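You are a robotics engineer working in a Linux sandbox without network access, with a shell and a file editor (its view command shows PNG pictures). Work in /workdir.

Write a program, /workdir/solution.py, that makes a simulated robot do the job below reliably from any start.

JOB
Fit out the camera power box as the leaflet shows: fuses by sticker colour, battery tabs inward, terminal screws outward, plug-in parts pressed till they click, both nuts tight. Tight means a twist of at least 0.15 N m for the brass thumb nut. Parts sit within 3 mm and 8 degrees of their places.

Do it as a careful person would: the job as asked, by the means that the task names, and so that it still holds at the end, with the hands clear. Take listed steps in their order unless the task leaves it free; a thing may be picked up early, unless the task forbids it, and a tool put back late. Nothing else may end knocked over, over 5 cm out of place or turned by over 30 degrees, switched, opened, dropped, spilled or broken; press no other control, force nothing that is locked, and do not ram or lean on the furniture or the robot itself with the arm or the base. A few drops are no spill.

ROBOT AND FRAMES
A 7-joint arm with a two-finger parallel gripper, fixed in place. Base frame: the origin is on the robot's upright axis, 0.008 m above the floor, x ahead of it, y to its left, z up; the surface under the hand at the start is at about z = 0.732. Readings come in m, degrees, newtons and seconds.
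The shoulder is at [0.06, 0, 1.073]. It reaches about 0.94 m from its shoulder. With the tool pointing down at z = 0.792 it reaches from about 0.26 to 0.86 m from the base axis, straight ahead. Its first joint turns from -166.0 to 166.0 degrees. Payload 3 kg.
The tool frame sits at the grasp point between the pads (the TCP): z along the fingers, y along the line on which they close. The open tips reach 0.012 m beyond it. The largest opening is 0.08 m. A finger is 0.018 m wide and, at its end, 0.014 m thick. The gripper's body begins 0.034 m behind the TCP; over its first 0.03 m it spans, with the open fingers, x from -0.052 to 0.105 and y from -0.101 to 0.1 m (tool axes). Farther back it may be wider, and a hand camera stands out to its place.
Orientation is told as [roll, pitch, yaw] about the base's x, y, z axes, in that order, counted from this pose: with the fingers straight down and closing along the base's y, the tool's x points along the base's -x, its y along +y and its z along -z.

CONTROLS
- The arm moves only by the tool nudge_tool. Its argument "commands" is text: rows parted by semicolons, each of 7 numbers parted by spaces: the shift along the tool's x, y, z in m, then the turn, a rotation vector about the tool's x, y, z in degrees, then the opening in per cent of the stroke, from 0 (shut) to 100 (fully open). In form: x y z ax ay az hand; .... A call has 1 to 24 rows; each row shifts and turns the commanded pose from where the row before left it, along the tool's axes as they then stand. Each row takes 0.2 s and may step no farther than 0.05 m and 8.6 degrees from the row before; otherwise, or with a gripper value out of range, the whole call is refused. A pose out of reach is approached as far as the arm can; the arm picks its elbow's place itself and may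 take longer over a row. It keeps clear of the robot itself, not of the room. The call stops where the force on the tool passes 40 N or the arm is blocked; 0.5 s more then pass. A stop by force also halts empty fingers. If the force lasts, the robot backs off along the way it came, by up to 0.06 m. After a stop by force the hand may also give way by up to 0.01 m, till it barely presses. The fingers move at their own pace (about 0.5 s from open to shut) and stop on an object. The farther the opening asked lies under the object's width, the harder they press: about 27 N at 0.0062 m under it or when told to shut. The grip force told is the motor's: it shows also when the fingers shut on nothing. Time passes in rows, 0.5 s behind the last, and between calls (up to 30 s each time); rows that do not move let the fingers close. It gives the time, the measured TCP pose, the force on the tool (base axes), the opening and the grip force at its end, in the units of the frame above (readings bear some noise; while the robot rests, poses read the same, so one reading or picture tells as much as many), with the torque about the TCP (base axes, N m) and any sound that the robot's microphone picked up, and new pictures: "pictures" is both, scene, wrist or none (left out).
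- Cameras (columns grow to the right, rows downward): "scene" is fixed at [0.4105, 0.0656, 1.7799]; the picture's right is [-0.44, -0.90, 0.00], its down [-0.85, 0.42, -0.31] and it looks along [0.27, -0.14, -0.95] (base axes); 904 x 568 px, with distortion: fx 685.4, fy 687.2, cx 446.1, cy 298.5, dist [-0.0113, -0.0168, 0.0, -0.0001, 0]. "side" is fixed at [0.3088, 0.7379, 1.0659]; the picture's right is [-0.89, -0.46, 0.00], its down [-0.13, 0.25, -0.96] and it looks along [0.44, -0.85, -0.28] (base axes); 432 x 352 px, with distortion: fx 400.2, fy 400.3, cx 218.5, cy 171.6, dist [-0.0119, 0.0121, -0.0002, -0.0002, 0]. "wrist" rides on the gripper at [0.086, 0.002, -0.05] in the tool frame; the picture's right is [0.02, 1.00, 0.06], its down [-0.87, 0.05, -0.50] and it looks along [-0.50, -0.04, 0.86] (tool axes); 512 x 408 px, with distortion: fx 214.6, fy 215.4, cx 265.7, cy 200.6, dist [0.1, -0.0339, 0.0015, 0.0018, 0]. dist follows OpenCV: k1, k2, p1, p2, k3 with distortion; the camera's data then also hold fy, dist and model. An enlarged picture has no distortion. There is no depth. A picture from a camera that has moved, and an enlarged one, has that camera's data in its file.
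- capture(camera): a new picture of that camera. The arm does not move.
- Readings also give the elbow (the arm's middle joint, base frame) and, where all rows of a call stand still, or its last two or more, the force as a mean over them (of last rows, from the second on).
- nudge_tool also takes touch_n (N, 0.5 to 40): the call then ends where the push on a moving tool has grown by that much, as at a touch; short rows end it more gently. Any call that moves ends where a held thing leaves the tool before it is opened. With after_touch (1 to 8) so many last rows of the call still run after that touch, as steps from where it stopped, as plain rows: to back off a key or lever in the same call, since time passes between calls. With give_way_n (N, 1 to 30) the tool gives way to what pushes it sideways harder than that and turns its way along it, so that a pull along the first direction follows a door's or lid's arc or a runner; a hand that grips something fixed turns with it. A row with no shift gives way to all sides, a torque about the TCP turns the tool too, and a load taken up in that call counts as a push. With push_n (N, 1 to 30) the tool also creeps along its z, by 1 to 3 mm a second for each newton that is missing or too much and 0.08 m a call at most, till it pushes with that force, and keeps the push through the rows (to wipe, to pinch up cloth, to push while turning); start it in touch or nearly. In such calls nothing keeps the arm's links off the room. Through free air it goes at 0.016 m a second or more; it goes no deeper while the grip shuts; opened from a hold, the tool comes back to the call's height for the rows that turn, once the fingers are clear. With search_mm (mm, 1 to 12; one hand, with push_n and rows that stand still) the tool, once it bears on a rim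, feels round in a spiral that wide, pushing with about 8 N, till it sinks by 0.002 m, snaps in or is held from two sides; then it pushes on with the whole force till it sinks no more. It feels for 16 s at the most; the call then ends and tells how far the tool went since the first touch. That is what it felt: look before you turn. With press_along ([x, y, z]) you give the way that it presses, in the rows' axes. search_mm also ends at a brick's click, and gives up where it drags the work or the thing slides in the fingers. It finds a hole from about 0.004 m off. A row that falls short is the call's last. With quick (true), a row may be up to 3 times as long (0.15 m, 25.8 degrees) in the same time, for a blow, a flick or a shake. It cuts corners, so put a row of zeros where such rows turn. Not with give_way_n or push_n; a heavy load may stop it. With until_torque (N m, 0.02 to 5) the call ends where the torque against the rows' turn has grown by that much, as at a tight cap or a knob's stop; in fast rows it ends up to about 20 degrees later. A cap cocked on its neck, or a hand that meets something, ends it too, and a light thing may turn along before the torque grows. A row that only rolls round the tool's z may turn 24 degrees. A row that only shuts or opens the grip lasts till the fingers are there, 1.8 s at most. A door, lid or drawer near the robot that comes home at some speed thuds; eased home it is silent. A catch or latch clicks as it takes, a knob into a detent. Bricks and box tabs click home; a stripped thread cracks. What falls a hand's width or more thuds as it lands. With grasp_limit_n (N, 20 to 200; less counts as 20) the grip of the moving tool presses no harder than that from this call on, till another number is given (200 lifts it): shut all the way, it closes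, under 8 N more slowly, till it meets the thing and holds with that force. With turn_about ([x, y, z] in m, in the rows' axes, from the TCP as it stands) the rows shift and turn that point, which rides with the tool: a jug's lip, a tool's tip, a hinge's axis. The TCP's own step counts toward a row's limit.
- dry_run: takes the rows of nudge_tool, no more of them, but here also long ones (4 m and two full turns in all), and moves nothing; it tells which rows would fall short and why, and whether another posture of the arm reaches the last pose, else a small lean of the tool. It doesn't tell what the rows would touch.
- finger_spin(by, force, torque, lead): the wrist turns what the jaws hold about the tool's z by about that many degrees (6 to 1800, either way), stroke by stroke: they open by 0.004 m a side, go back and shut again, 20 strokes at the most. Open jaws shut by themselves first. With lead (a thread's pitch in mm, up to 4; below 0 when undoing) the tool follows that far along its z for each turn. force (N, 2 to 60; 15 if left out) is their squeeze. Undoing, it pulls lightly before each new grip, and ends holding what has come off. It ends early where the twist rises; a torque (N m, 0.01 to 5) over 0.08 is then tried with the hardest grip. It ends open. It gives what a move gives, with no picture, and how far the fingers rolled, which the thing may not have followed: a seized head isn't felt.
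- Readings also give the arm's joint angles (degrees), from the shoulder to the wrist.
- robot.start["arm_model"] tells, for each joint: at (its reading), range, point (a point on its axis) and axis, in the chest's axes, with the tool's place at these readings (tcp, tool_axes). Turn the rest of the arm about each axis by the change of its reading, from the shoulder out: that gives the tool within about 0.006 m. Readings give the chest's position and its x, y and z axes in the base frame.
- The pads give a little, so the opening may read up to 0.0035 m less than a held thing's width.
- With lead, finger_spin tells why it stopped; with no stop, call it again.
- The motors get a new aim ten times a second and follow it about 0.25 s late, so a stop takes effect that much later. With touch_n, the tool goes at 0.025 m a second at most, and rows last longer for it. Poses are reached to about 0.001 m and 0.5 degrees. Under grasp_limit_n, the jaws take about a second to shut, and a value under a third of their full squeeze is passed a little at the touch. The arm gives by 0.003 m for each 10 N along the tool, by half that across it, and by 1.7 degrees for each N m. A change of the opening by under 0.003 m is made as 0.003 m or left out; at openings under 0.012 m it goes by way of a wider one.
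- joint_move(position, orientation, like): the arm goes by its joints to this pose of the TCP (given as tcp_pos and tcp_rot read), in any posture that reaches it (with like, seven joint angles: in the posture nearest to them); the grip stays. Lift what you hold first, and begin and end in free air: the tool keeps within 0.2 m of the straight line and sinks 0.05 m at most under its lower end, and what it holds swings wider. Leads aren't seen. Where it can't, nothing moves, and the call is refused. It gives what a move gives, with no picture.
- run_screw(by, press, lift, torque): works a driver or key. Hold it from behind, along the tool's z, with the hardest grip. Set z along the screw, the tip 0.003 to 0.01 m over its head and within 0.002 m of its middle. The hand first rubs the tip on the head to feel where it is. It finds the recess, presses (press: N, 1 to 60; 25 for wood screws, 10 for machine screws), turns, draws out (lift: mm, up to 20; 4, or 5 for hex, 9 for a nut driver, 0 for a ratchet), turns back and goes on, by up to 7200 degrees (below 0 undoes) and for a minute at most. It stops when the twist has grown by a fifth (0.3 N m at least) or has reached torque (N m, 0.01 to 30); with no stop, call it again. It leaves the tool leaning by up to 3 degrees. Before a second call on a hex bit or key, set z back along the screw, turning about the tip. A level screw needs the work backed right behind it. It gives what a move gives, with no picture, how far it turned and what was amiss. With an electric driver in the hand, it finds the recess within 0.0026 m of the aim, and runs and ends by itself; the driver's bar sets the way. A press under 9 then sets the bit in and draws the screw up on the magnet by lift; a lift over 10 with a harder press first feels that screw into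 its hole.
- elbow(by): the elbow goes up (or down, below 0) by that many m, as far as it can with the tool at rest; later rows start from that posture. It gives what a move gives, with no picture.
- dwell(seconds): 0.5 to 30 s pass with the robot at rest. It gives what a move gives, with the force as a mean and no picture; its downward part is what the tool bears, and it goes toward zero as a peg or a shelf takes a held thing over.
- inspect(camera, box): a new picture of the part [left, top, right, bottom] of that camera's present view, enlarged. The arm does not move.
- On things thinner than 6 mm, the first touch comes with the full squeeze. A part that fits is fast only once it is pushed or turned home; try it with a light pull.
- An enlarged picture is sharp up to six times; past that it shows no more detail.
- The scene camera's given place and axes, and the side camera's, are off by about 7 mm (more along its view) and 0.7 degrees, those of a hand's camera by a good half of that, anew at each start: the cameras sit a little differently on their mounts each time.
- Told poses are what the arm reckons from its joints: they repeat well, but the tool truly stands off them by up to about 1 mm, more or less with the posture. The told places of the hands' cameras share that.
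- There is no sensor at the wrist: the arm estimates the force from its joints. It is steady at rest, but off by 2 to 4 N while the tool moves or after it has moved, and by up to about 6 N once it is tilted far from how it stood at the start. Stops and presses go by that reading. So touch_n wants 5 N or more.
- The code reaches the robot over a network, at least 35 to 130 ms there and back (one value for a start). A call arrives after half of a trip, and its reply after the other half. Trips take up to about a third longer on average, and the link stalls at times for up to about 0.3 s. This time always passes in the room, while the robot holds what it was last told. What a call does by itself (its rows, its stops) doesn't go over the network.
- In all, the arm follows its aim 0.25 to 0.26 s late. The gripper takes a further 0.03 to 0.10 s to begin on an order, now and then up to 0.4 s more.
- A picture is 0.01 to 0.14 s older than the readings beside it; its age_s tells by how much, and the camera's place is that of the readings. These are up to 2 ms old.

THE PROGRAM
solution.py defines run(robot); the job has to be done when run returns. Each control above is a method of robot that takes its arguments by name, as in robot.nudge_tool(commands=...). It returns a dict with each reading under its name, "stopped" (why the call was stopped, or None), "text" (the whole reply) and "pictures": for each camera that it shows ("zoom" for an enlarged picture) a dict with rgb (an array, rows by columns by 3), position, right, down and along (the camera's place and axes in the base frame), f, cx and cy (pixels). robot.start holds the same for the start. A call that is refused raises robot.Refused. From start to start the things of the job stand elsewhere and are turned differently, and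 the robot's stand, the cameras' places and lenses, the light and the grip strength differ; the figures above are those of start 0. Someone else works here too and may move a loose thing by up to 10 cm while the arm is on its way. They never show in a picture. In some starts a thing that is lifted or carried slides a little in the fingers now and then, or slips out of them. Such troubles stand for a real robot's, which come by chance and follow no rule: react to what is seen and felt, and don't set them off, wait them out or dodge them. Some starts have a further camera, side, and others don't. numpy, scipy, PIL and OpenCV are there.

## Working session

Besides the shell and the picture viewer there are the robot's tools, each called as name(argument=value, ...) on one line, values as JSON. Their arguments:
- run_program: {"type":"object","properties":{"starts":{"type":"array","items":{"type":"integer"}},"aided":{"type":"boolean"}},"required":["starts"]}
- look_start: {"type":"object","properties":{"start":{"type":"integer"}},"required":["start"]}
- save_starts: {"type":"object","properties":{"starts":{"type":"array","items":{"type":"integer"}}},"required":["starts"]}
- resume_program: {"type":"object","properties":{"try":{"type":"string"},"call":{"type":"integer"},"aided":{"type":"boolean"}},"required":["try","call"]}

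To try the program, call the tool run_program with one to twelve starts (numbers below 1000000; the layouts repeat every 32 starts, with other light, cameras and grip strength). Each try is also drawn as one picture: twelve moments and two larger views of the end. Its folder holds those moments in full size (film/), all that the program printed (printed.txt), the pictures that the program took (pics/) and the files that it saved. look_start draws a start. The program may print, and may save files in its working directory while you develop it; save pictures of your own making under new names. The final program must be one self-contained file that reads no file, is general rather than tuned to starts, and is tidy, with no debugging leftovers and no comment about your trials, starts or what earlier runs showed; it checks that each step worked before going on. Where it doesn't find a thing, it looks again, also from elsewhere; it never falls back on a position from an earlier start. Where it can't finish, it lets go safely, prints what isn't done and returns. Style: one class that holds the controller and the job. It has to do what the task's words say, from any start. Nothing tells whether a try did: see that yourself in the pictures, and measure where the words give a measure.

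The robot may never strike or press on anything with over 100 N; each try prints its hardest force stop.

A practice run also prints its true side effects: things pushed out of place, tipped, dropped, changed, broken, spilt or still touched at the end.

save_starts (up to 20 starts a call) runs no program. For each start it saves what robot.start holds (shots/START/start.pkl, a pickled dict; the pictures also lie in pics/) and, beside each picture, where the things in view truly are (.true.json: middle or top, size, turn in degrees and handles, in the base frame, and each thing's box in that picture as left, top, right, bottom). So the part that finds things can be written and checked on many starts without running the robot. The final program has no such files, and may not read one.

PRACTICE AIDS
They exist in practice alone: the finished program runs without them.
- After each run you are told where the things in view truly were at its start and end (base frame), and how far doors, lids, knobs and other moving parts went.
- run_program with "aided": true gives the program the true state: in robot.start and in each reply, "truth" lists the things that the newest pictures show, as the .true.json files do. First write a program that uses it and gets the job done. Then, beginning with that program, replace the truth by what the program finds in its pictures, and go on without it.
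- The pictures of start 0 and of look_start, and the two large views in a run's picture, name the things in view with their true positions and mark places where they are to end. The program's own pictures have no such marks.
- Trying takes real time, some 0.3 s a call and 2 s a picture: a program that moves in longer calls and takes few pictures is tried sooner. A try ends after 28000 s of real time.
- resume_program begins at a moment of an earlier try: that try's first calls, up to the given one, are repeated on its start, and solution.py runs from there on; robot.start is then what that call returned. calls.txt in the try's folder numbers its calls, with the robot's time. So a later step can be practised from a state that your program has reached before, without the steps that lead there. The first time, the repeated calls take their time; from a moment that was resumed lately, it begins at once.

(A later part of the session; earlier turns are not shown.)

View /workdir/runs/002_start0/pics/001_zoom.png

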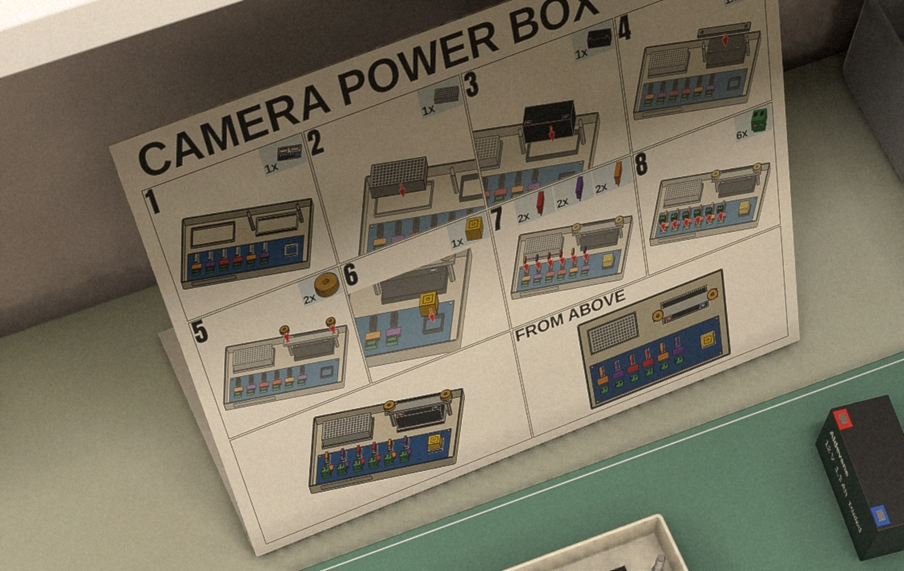

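View /workdir/runs/002_start0/pics/003_zoom.png

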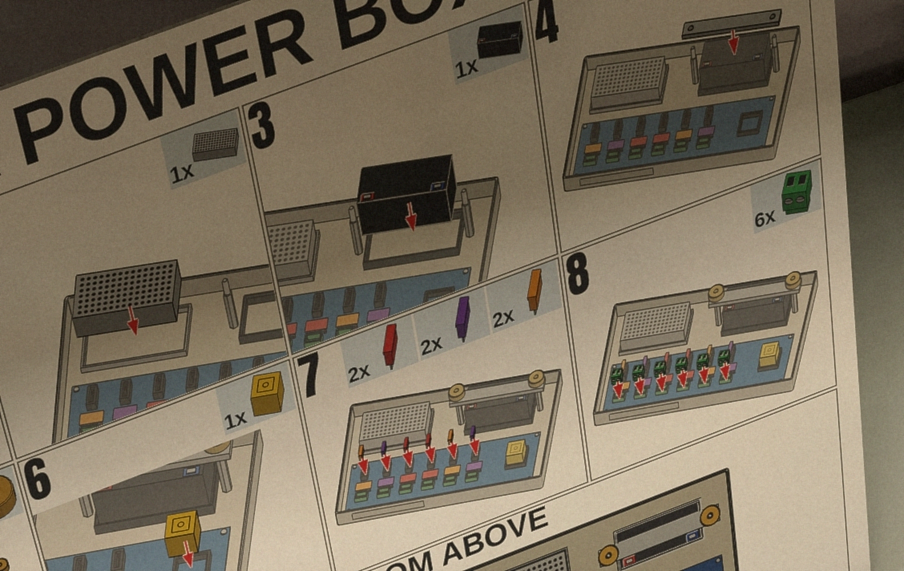

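View /workdir/runs/002_start0/pics/004_zoom.png

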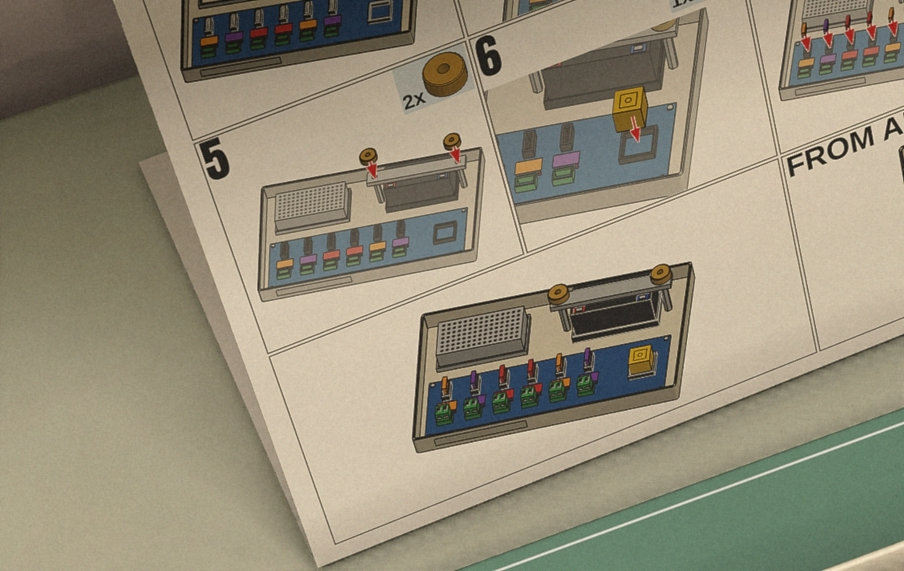

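View /workdir/runs/002_start0/pics/005_zoom.png

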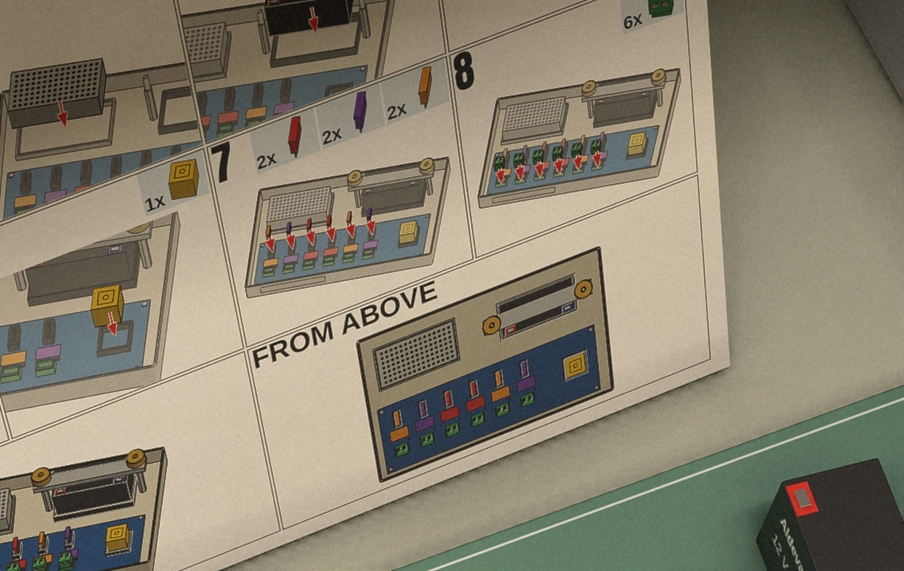

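View /workdir/runs/002_start0/pics/006_zoom.png

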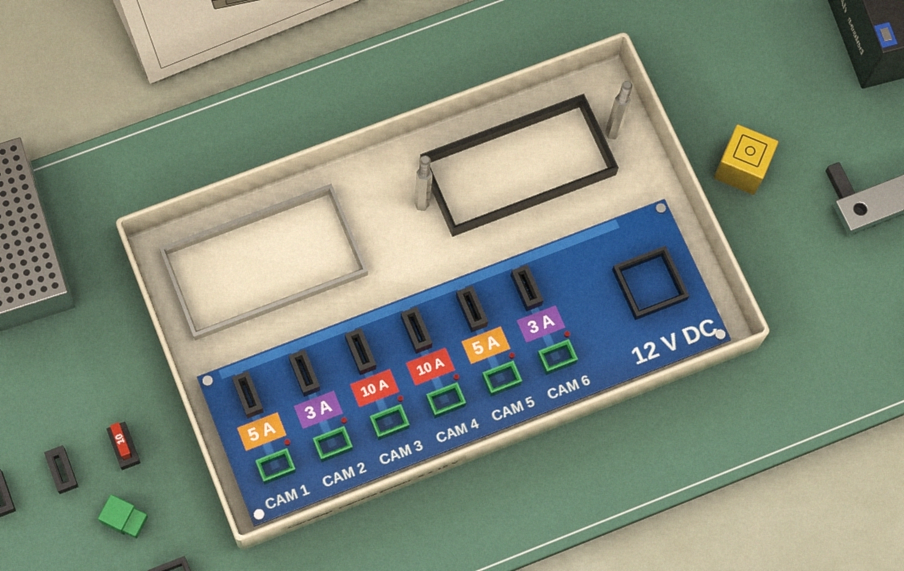

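View /workdir/runs/002_start0/pics/007_zoom.png

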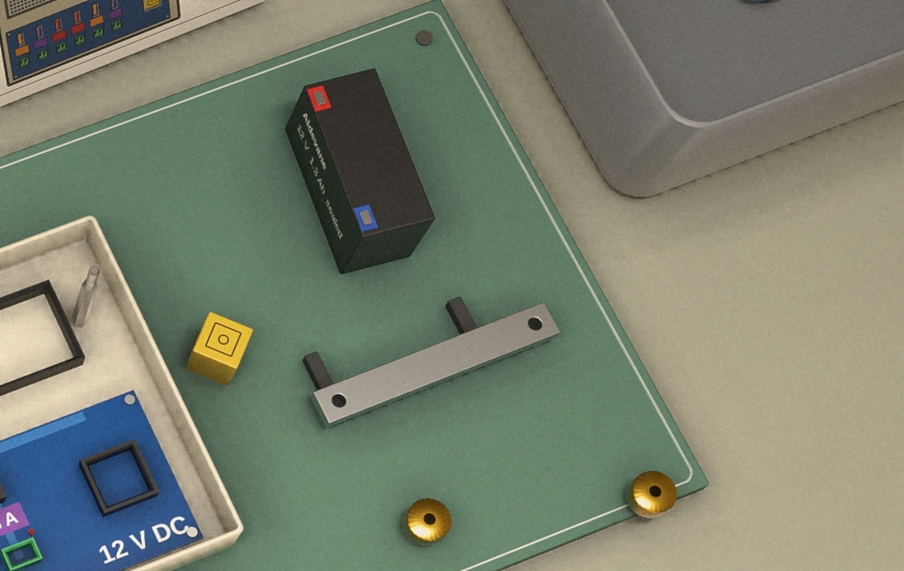

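View /workdir/runs/002_start0/pics/008_zoom.png

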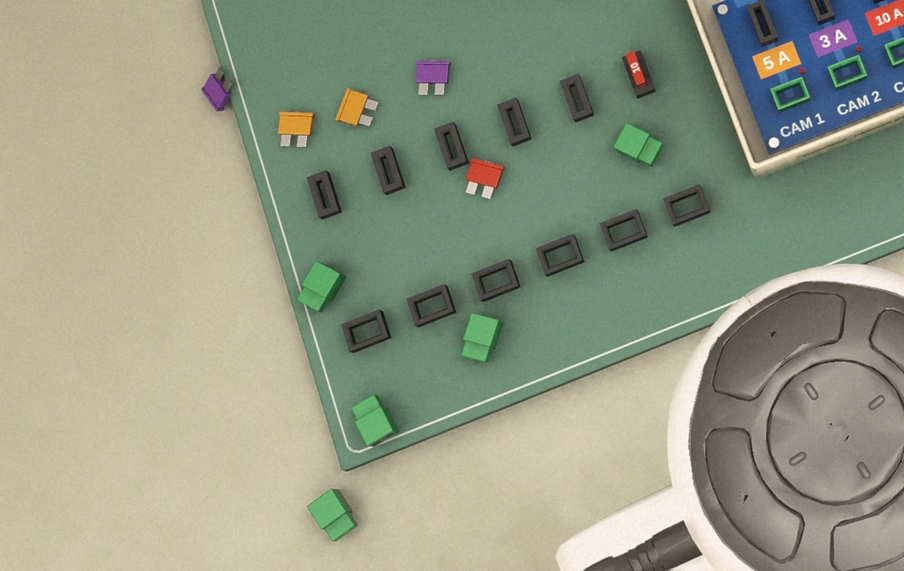

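```bash
cd /workdir; cat > sheet.py <<'EOF'
import sys, numpy as np
from PIL import Image, ImageDraw
def sheet(files, out, cols=2, w=None, labels=None):
    ims=[Image.open(f).convert('RGB') if isinstance(f,str) else Image.fromarray(f) for f in files]
    if w: ims=[i.resize((w,int(i.height*w/i.width)), Image.LANCZOS) for i in ims]
    W=max(i.width for i in ims); H=max(i.height for i in ims)
    rows=(len(ims)+cols-1)//cols
    S=Image.new('RGB',(W*cols,H*rows))
    d=ImageDraw.Draw(S)
    for k,i in enumerate(ims):
        S.paste(i,((k%cols)*W,(k//cols)*H))
        t=labels[k] if labels else (files[k][-40:] if isinstance(files[k],str) else str(k))
        d.text(((k%cols)*W+3,(k//cols)*H+3),t,fill=(255,255,0))
    S.save(out)
if __name__=='__main__':
    sheet(sys.argv[4:], sys.argv[1], int(sys.argv[2]), int(sys.argv[3]) or None)
EOF
mkdir -p v; python3 sheet.py v/a.png 2 0 shots/{1,2,3,4,5,6}/pics/000_scene.png;  python3 sheet.py v/b.png 2 0 shots/{7,8,9,10,11,12}/pics/000_scene.png
python3 - <<'EOF'
import json,glob
for s in range(16):
    th={}
    for f in glob.glob(f'/workdir/shots/{s}/pics/*.true.json'):
        for t in json.load(open(f))['things']:
            th[(t['name'],tuple(t.get('centre',t.get('top',[]))))]=t
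    print('start',s)
    for k in sorted(th):
        t=th[k]; print('   ',t['name'][:14].ljust(14),t.get('centre'),t['size'],t['yaw'],t['tilt'],t['foot_top_z']) if s<4 else None
    print('  tilts',[(t['name'][:1],t['tilt']) for k,t in sorted(th.items())])
EOF
```

```text
start 0
    battery strap  [0.628, -0.403, 0.753] [0.139, 0.019, 0.008] 87.0 0 [0.749, 0.757]
    orange fuse    [0.733, 0.228, 0.744] [0.005, 0.018, 0.018] -131.0 88 [0.741, 0.746]
    orange fuse    [0.737, 0.263, 0.744] [0.005, 0.018, 0.018] 152.0 88 [0.741, 0.746]
    purple fuse    [0.732, 0.185, 0.744] [0.005, 0.018, 0.018] 154.0 88 [0.741, 0.746]
    purple fuse    [0.777, 0.293, 0.741] [0.005, 0.018, 0.018] 87.0 125 [0.732, 0.751]
    red fuse       [0.668, 0.18, 0.744] [0.005, 0.018, 0.018] 140.0 88 [0.741, 0.746]
    red fuse       [0.685, 0.082, 0.752] [0.005, 0.018, 0.018] -94.0 0 [0.743, 0.761]
    relay          [0.685, -0.301, 0.755] [0.025, 0.025, 0.027] 40.0 0 [0.741, 0.768]
    stand-by batte [0.741, -0.416, 0.766] [0.094, 0.042, 0.05] 170.0 0 [0.741, 0.792]
    supply module  [0.821, 0.095, 0.756] [0.097, 0.049, 0.029] 173.0 0 [0.741, 0.77]
    terminal block [0.508, 0.103, 0.739] [0.015, 0.014, 0.022] 22.0 90 [0.732, 0.746]
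    terminal block [0.54, 0.314, 0.739] [0.015, 0.014, 0.022] 101.0 90 [0.732, 0.746]
    terminal block [0.575, 0.277, 0.749] [0.015, 0.014, 0.022] -84.0 90 [0.741, 0.756]
    terminal block [0.59, 0.212, 0.749] [0.015, 0.014, 0.022] 50.0 90 [0.741, 0.756]
    terminal block [0.648, 0.097, 0.749] [0.015, 0.014, 0.022] 129.0 90 [0.741, 0.756]
    terminal block [0.65, 0.279, 0.749] [0.015, 0.014, 0.022] 37.0 90 [0.741, 0.756]
  tilts [('b', 0), ('o', 88), ('o', 88), ('p', 88), ('p', 125), ('r', 88), ('r', 0), ('r', 0), ('s', 0), ('s', 0), ('t', 90), ('t', 90), ('t', 90), ('t', 90), ('t', 90), ('t', 90)]
start 1
    battery strap  [0.658, 0.307, 0.769] [0.135, 0.019, 0.008] 114.0 0 [0.766, 0.773]
    orange fuse    [0.238, 0.795, 0.76] [0.005, 0.018, 0.018] -145.0 88 [0.758, 0.763]
    orange fuse    [0.291, 0.66, 0.76] [0.005, 0.018, 0.018] 66.0 88 [0.758, 0.763]
    purple fuse    [0.152, 0.817, 0.751] [0.005, 0.018, 0.018] 107.0 88 [0.748, 0.754]
    purple fuse    [0.199, 0.752, 0.76] [0.005, 0.018, 0.018] -163.0 88 [0.758, 0.763]
    red fuse       [0.3, 0.685, 0.769] [0.005, 0.018, 0.018] -44.0 0 [0.76, 0.777]
    red fuse       [0.325, 0.661, 0.769] [0.005, 0.018, 0.018] -44.0 0 [0.76, 0.777]
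    relay          [0.541, 0.327, 0.771] [0.024, 0.024, 0.026] -112.0 0 [0.758, 0.784]
    stand-by batte [0.758, 0.395, 0.783] [0.091, 0.04, 0.049] 81.0 0 [0.758, 0.807]
    supply module  [0.335, 0.825, 0.772] [0.094, 0.048, 0.028] -35.0 0 [0.758, 0.786]
    terminal block [0.112, 0.621, 0.756] [0.015, 0.014, 0.022] -155.0 90 [0.749, 0.763]
    terminal block [0.115, 0.794, 0.756] [0.015, 0.014, 0.022] -105.0 90 [0.749, 0.763]
    terminal block [0.179, 0.56, 0.756] [0.015, 0.014, 0.022] -57.0 90 [0.749, 0.763]
    terminal block [0.214, 0.584, 0.765] [0.015, 0.014, 0.022] -5.0 90 [0.758, 0.772]
    terminal block [0.251, 0.672, 0.765] [0.015, 0.014, 0.022] -128.0 90 [0.758, 0.772]
    terminal block [0.272, 0.629, 0.765] [0.015, 0.014, 0.022] 90.0 90 [0.758, 0.772]
  tilts [('b', 0), ('o', 88), ('o', 88), ('p', 88), ('p', 88), ('r', 0), ('r', 0), ('r', 0), ('s', 0), ('s', 0), ('t', 90), ('t', 90), ('t', 90), ('t', 90), ('t', 90), ('t', 90)]
start 2
    battery strap  [0.807, 0.18, 0.751] [0.139, 0.019, 0.008] -29.0 0 [0.748, 0.755]
    orange fuse    [0.442, 0.603, 0.75] [0.005, 0.018, 0.018] -46.0 0 [0.741, 0.76]
    orange fuse    [0.482, 0.627, 0.742] [0.005, 0.018, 0.018] 131.0 88 [0.739, 0.745]
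    purple fuse    [0.361, 0.751, 0.732] [0.005, 0.018, 0.018] -33.0 88 [0.729, 0.735]
    purple fuse    [0.428, 0.69, 0.742] [0.005, 0.018, 0.018] 105.0 88 [0.739, 0.745]
    red fuse       [0.399, 0.71, 0.742] [0.005, 0.018, 0.018] -50.0 88 [0.739, 0.745]
    red fuse       [0.491, 0.551, 0.75] [0.005, 0.018, 0.018] -46.0 0 [0.741, 0.76]
    relay          [0.687, 0.216, 0.753] [0.025, 0.025, 0.027] -11.0 0 [0.74, 0.767]
    stand-by batte [0.848, 0.289, 0.765] [0.094, 0.042, 0.05] 18.0 0 [0.74, 0.79]
    supply module  [0.532, 0.72, 0.754] [0.097, 0.049, 0.029] 137.0 0 [0.74, 0.769]
    terminal block [0.285, 0.673, 0.737] [0.015, 0.015, 0.022] 25.0 90 [0.73, 0.745]
    terminal block [0.301, 0.652, 0.747] [0.015, 0.015, 0.022] 97.0 90 [0.74, 0.754]
    terminal block [0.335, 0.678, 0.747] [0.015, 0.015, 0.022] 1.0 90 [0.74, 0.754]
    terminal block [0.342, 0.539, 0.747] [0.015, 0.015, 0.022] -88.0 90 [0.74, 0.754]
    terminal block [0.385, 0.503, 0.747] [0.015, 0.015, 0.022] 119.0 90 [0.74, 0.754]
    terminal block [0.4, 0.607, 0.747] [0.015, 0.015, 0.022] -86.0 90 [0.74, 0.754]
  tilts [('b', 0), ('o', 0), ('o', 88), ('p', 88), ('p', 88), ('r', 88), ('r', 0), ('r', 0), ('s', 0), ('s', 0), ('t', 90), ('t', 90), ('t', 90), ('t', 90), ('t', 90), ('t', 90)]
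start 3
    battery strap  [0.666, -0.5, 0.754] [0.137, 0.019, 0.008] 82.0 0 [0.75, 0.758]
    orange fuse    [0.683, 0.176, 0.745] [0.005, 0.018, 0.018] 32.0 88 [0.742, 0.748]
    orange fuse    [0.684, 0.037, 0.753] [0.005, 0.018, 0.018] -92.0 0 [0.744, 0.762]
    purple fuse    [0.658, -0.046, 0.745] [0.005, 0.018, 0.018] -163.0 88 [0.742, 0.748]
    purple fuse    [0.829, 0.206, 0.735] [0.005, 0.018, 0.018] 111.0 88 [0.733, 0.738]
    red fuse       [0.706, 0.092, 0.745] [0.005, 0.018, 0.018] -47.0 88 [0.742, 0.748]
    red fuse       [0.734, 0.039, 0.745] [0.005, 0.018, 0.018] 179.0 88 [0.742, 0.748]
    relay          [0.571, -0.436, 0.756] [0.025, 0.025, 0.027] -155.0 0 [0.743, 0.769]
    stand-by batte [0.745, -0.456, 0.767] [0.092, 0.041, 0.049] 64.0 0 [0.743, 0.792]
    supply module  [0.814, 0.042, 0.757] [0.095, 0.048, 0.029] 74.0 0 [0.743, 0.771]
    terminal block [0.5, 0.091, 0.74] [0.015, 0.014, 0.022] -105.0 90 [0.733, 0.748]
    terminal block [0.536, 0.093, 0.74] [0.015, 0.014, 0.022] 83.0 90 [0.733, 0.748]
    terminal block [0.569, 0.032, 0.75] [0.015, 0.014, 0.022] 82.0 90 [0.743, 0.757]
    terminal block [0.628, 0.04, 0.75] [0.015, 0.014, 0.022] 162.0 90 [0.743, 0.757]
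    terminal block [0.632, 0.202, 0.741] [0.015, 0.014, 0.022] -39.0 90 [0.733, 0.748]
    terminal block [0.634, 0.107, 0.75] [0.015, 0.014, 0.022] 114.0 90 [0.743, 0.757]
  tilts [('b', 0), ('o', 88), ('o', 0), ('p', 88), ('p', 88), ('r', 88), ('r', 88), ('r', 0), ('s', 0), ('s', 0), ('t', 90), ('t', 90), ('t', 90), ('t', 90), ('t', 90), ('t', 90)]
start 4
  tilts [('b', 0), ('o', 0), ('o', 88), ('p', 88), ('p', 88), ('r', 0), ('r', 88), ('r', 0), ('s', 0), ('s', 0), ('t', 64), ('t', 90), ('t', 90), ('t', 90), ('t', 90), ('t', 90)]
start 5
  tilts [('b', 0), ('o', 0), ('o', 88), ('p', 88), ('p', 88), ('r', 88), ('r', 88), ('r', 0), ('s', 0), ('s', 0), ('t', 90), ('t', 90), ('t', 90), ('t', 90), ('t', 90), ('t', 90)]
start 6
  tilts [('b', 0), ('o', 88), ('o', 88), ('p', 88), ('p', 88), ('r', 88), ('r', 88), ('r', 0), ('s', 0), ('s', 0), ('t', 90), ('t', 90), ('t', 90), ('t', 90), ('t', 90), ('t', 90)]
start 7
  tilts [('b', 0), ('o', 0), ('o', 88), ('p', 88), ('p', 88), ('r', 0), ('r', 88), ('r', 0), ('s', 0), ('s', 0), ('t', 90), ('t', 90), ('t', 90), ('t', 90), ('t', 90), ('t', 90)]
start 8
  tilts [('b', 0), ('o', 25), ('o', 88), ('p', 88), ('p', 88), ('r', 88), ('r', 1), ('r', 0), ('s', 0), ('s', 0), ('t', 90), ('t', 90), ('t', 90), ('t', 90), ('t', 90), ('t', 90)]
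start 9
  tilts [('b', 0), ('o', 0), ('o', 88), ('p', 88), ('p', 88), ('r', 0), ('r', 88), ('r', 0), ('s', 0), ('s', 0), ('t', 90), ('t', 90), ('t', 90), ('t', 90), ('t', 90), ('t', 90)]
start 10
  tilts [('b', 0), ('o', 88), ('o', 88), ('p', 0), ('p', 88), ('r', 0), ('r', 0), ('r', 0), ('s', 0), ('s', 0), ('t', 90), ('t', 101), ('t', 90), ('t', 90), ('t', 90), ('t', 90)]
start 11
  tilts [('b', 0), ('o', 0), ('o', 0), ('p', 88), ('p', 88), ('r', 88), ('r', 0), ('r', 0), ('s', 0), ('s', 0), ('t', 90), ('t', 90), ('t', 90), ('t', 90), ('t', 90), ('t', 90)]
start 12
  tilts [('b', 0), ('o', 0), ('o', 88), ('p', 88), ('p', 88), ('r', 0), ('r', 0), ('r', 0), ('s', 0), ('s', 0), ('t', 90), ('t', 90), ('t', 90), ('t', 90), ('t', 90), ('t', 90)]
start 13
  tilts [('b', 0), ('o', 88), ('o', 88), ('p', 88), ('p', 88), ('r', 88), ('r', 88), ('r', 0), ('s', 0), ('s', 0), ('t', 90), ('t', 90), ('t', 90), ('t', 90), ('t', 90), ('t', 90)]
start 14
  tilts [('b', 0), ('o', 88), ('o', 0), ('p', 88), ('p', 88), ('r', 2), ('r', 88), ('r', 0), ('s', 0), ('s', 0), ('t', 90), ('t', 63), ('t', 90), ('t', 90), ('t', 90), ('t', 90)]
start 15
  tilts [('b', 0), ('o', 0), ('o', 0), ('p', 88), ('p', 88), ('r', 88), ('r', 0), ('r', 0), ('s', 0), ('s', 0), ('t', 90), ('t', 90), ('t', 90), ('t', 90), ('t', 90), ('t', 90)]
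```

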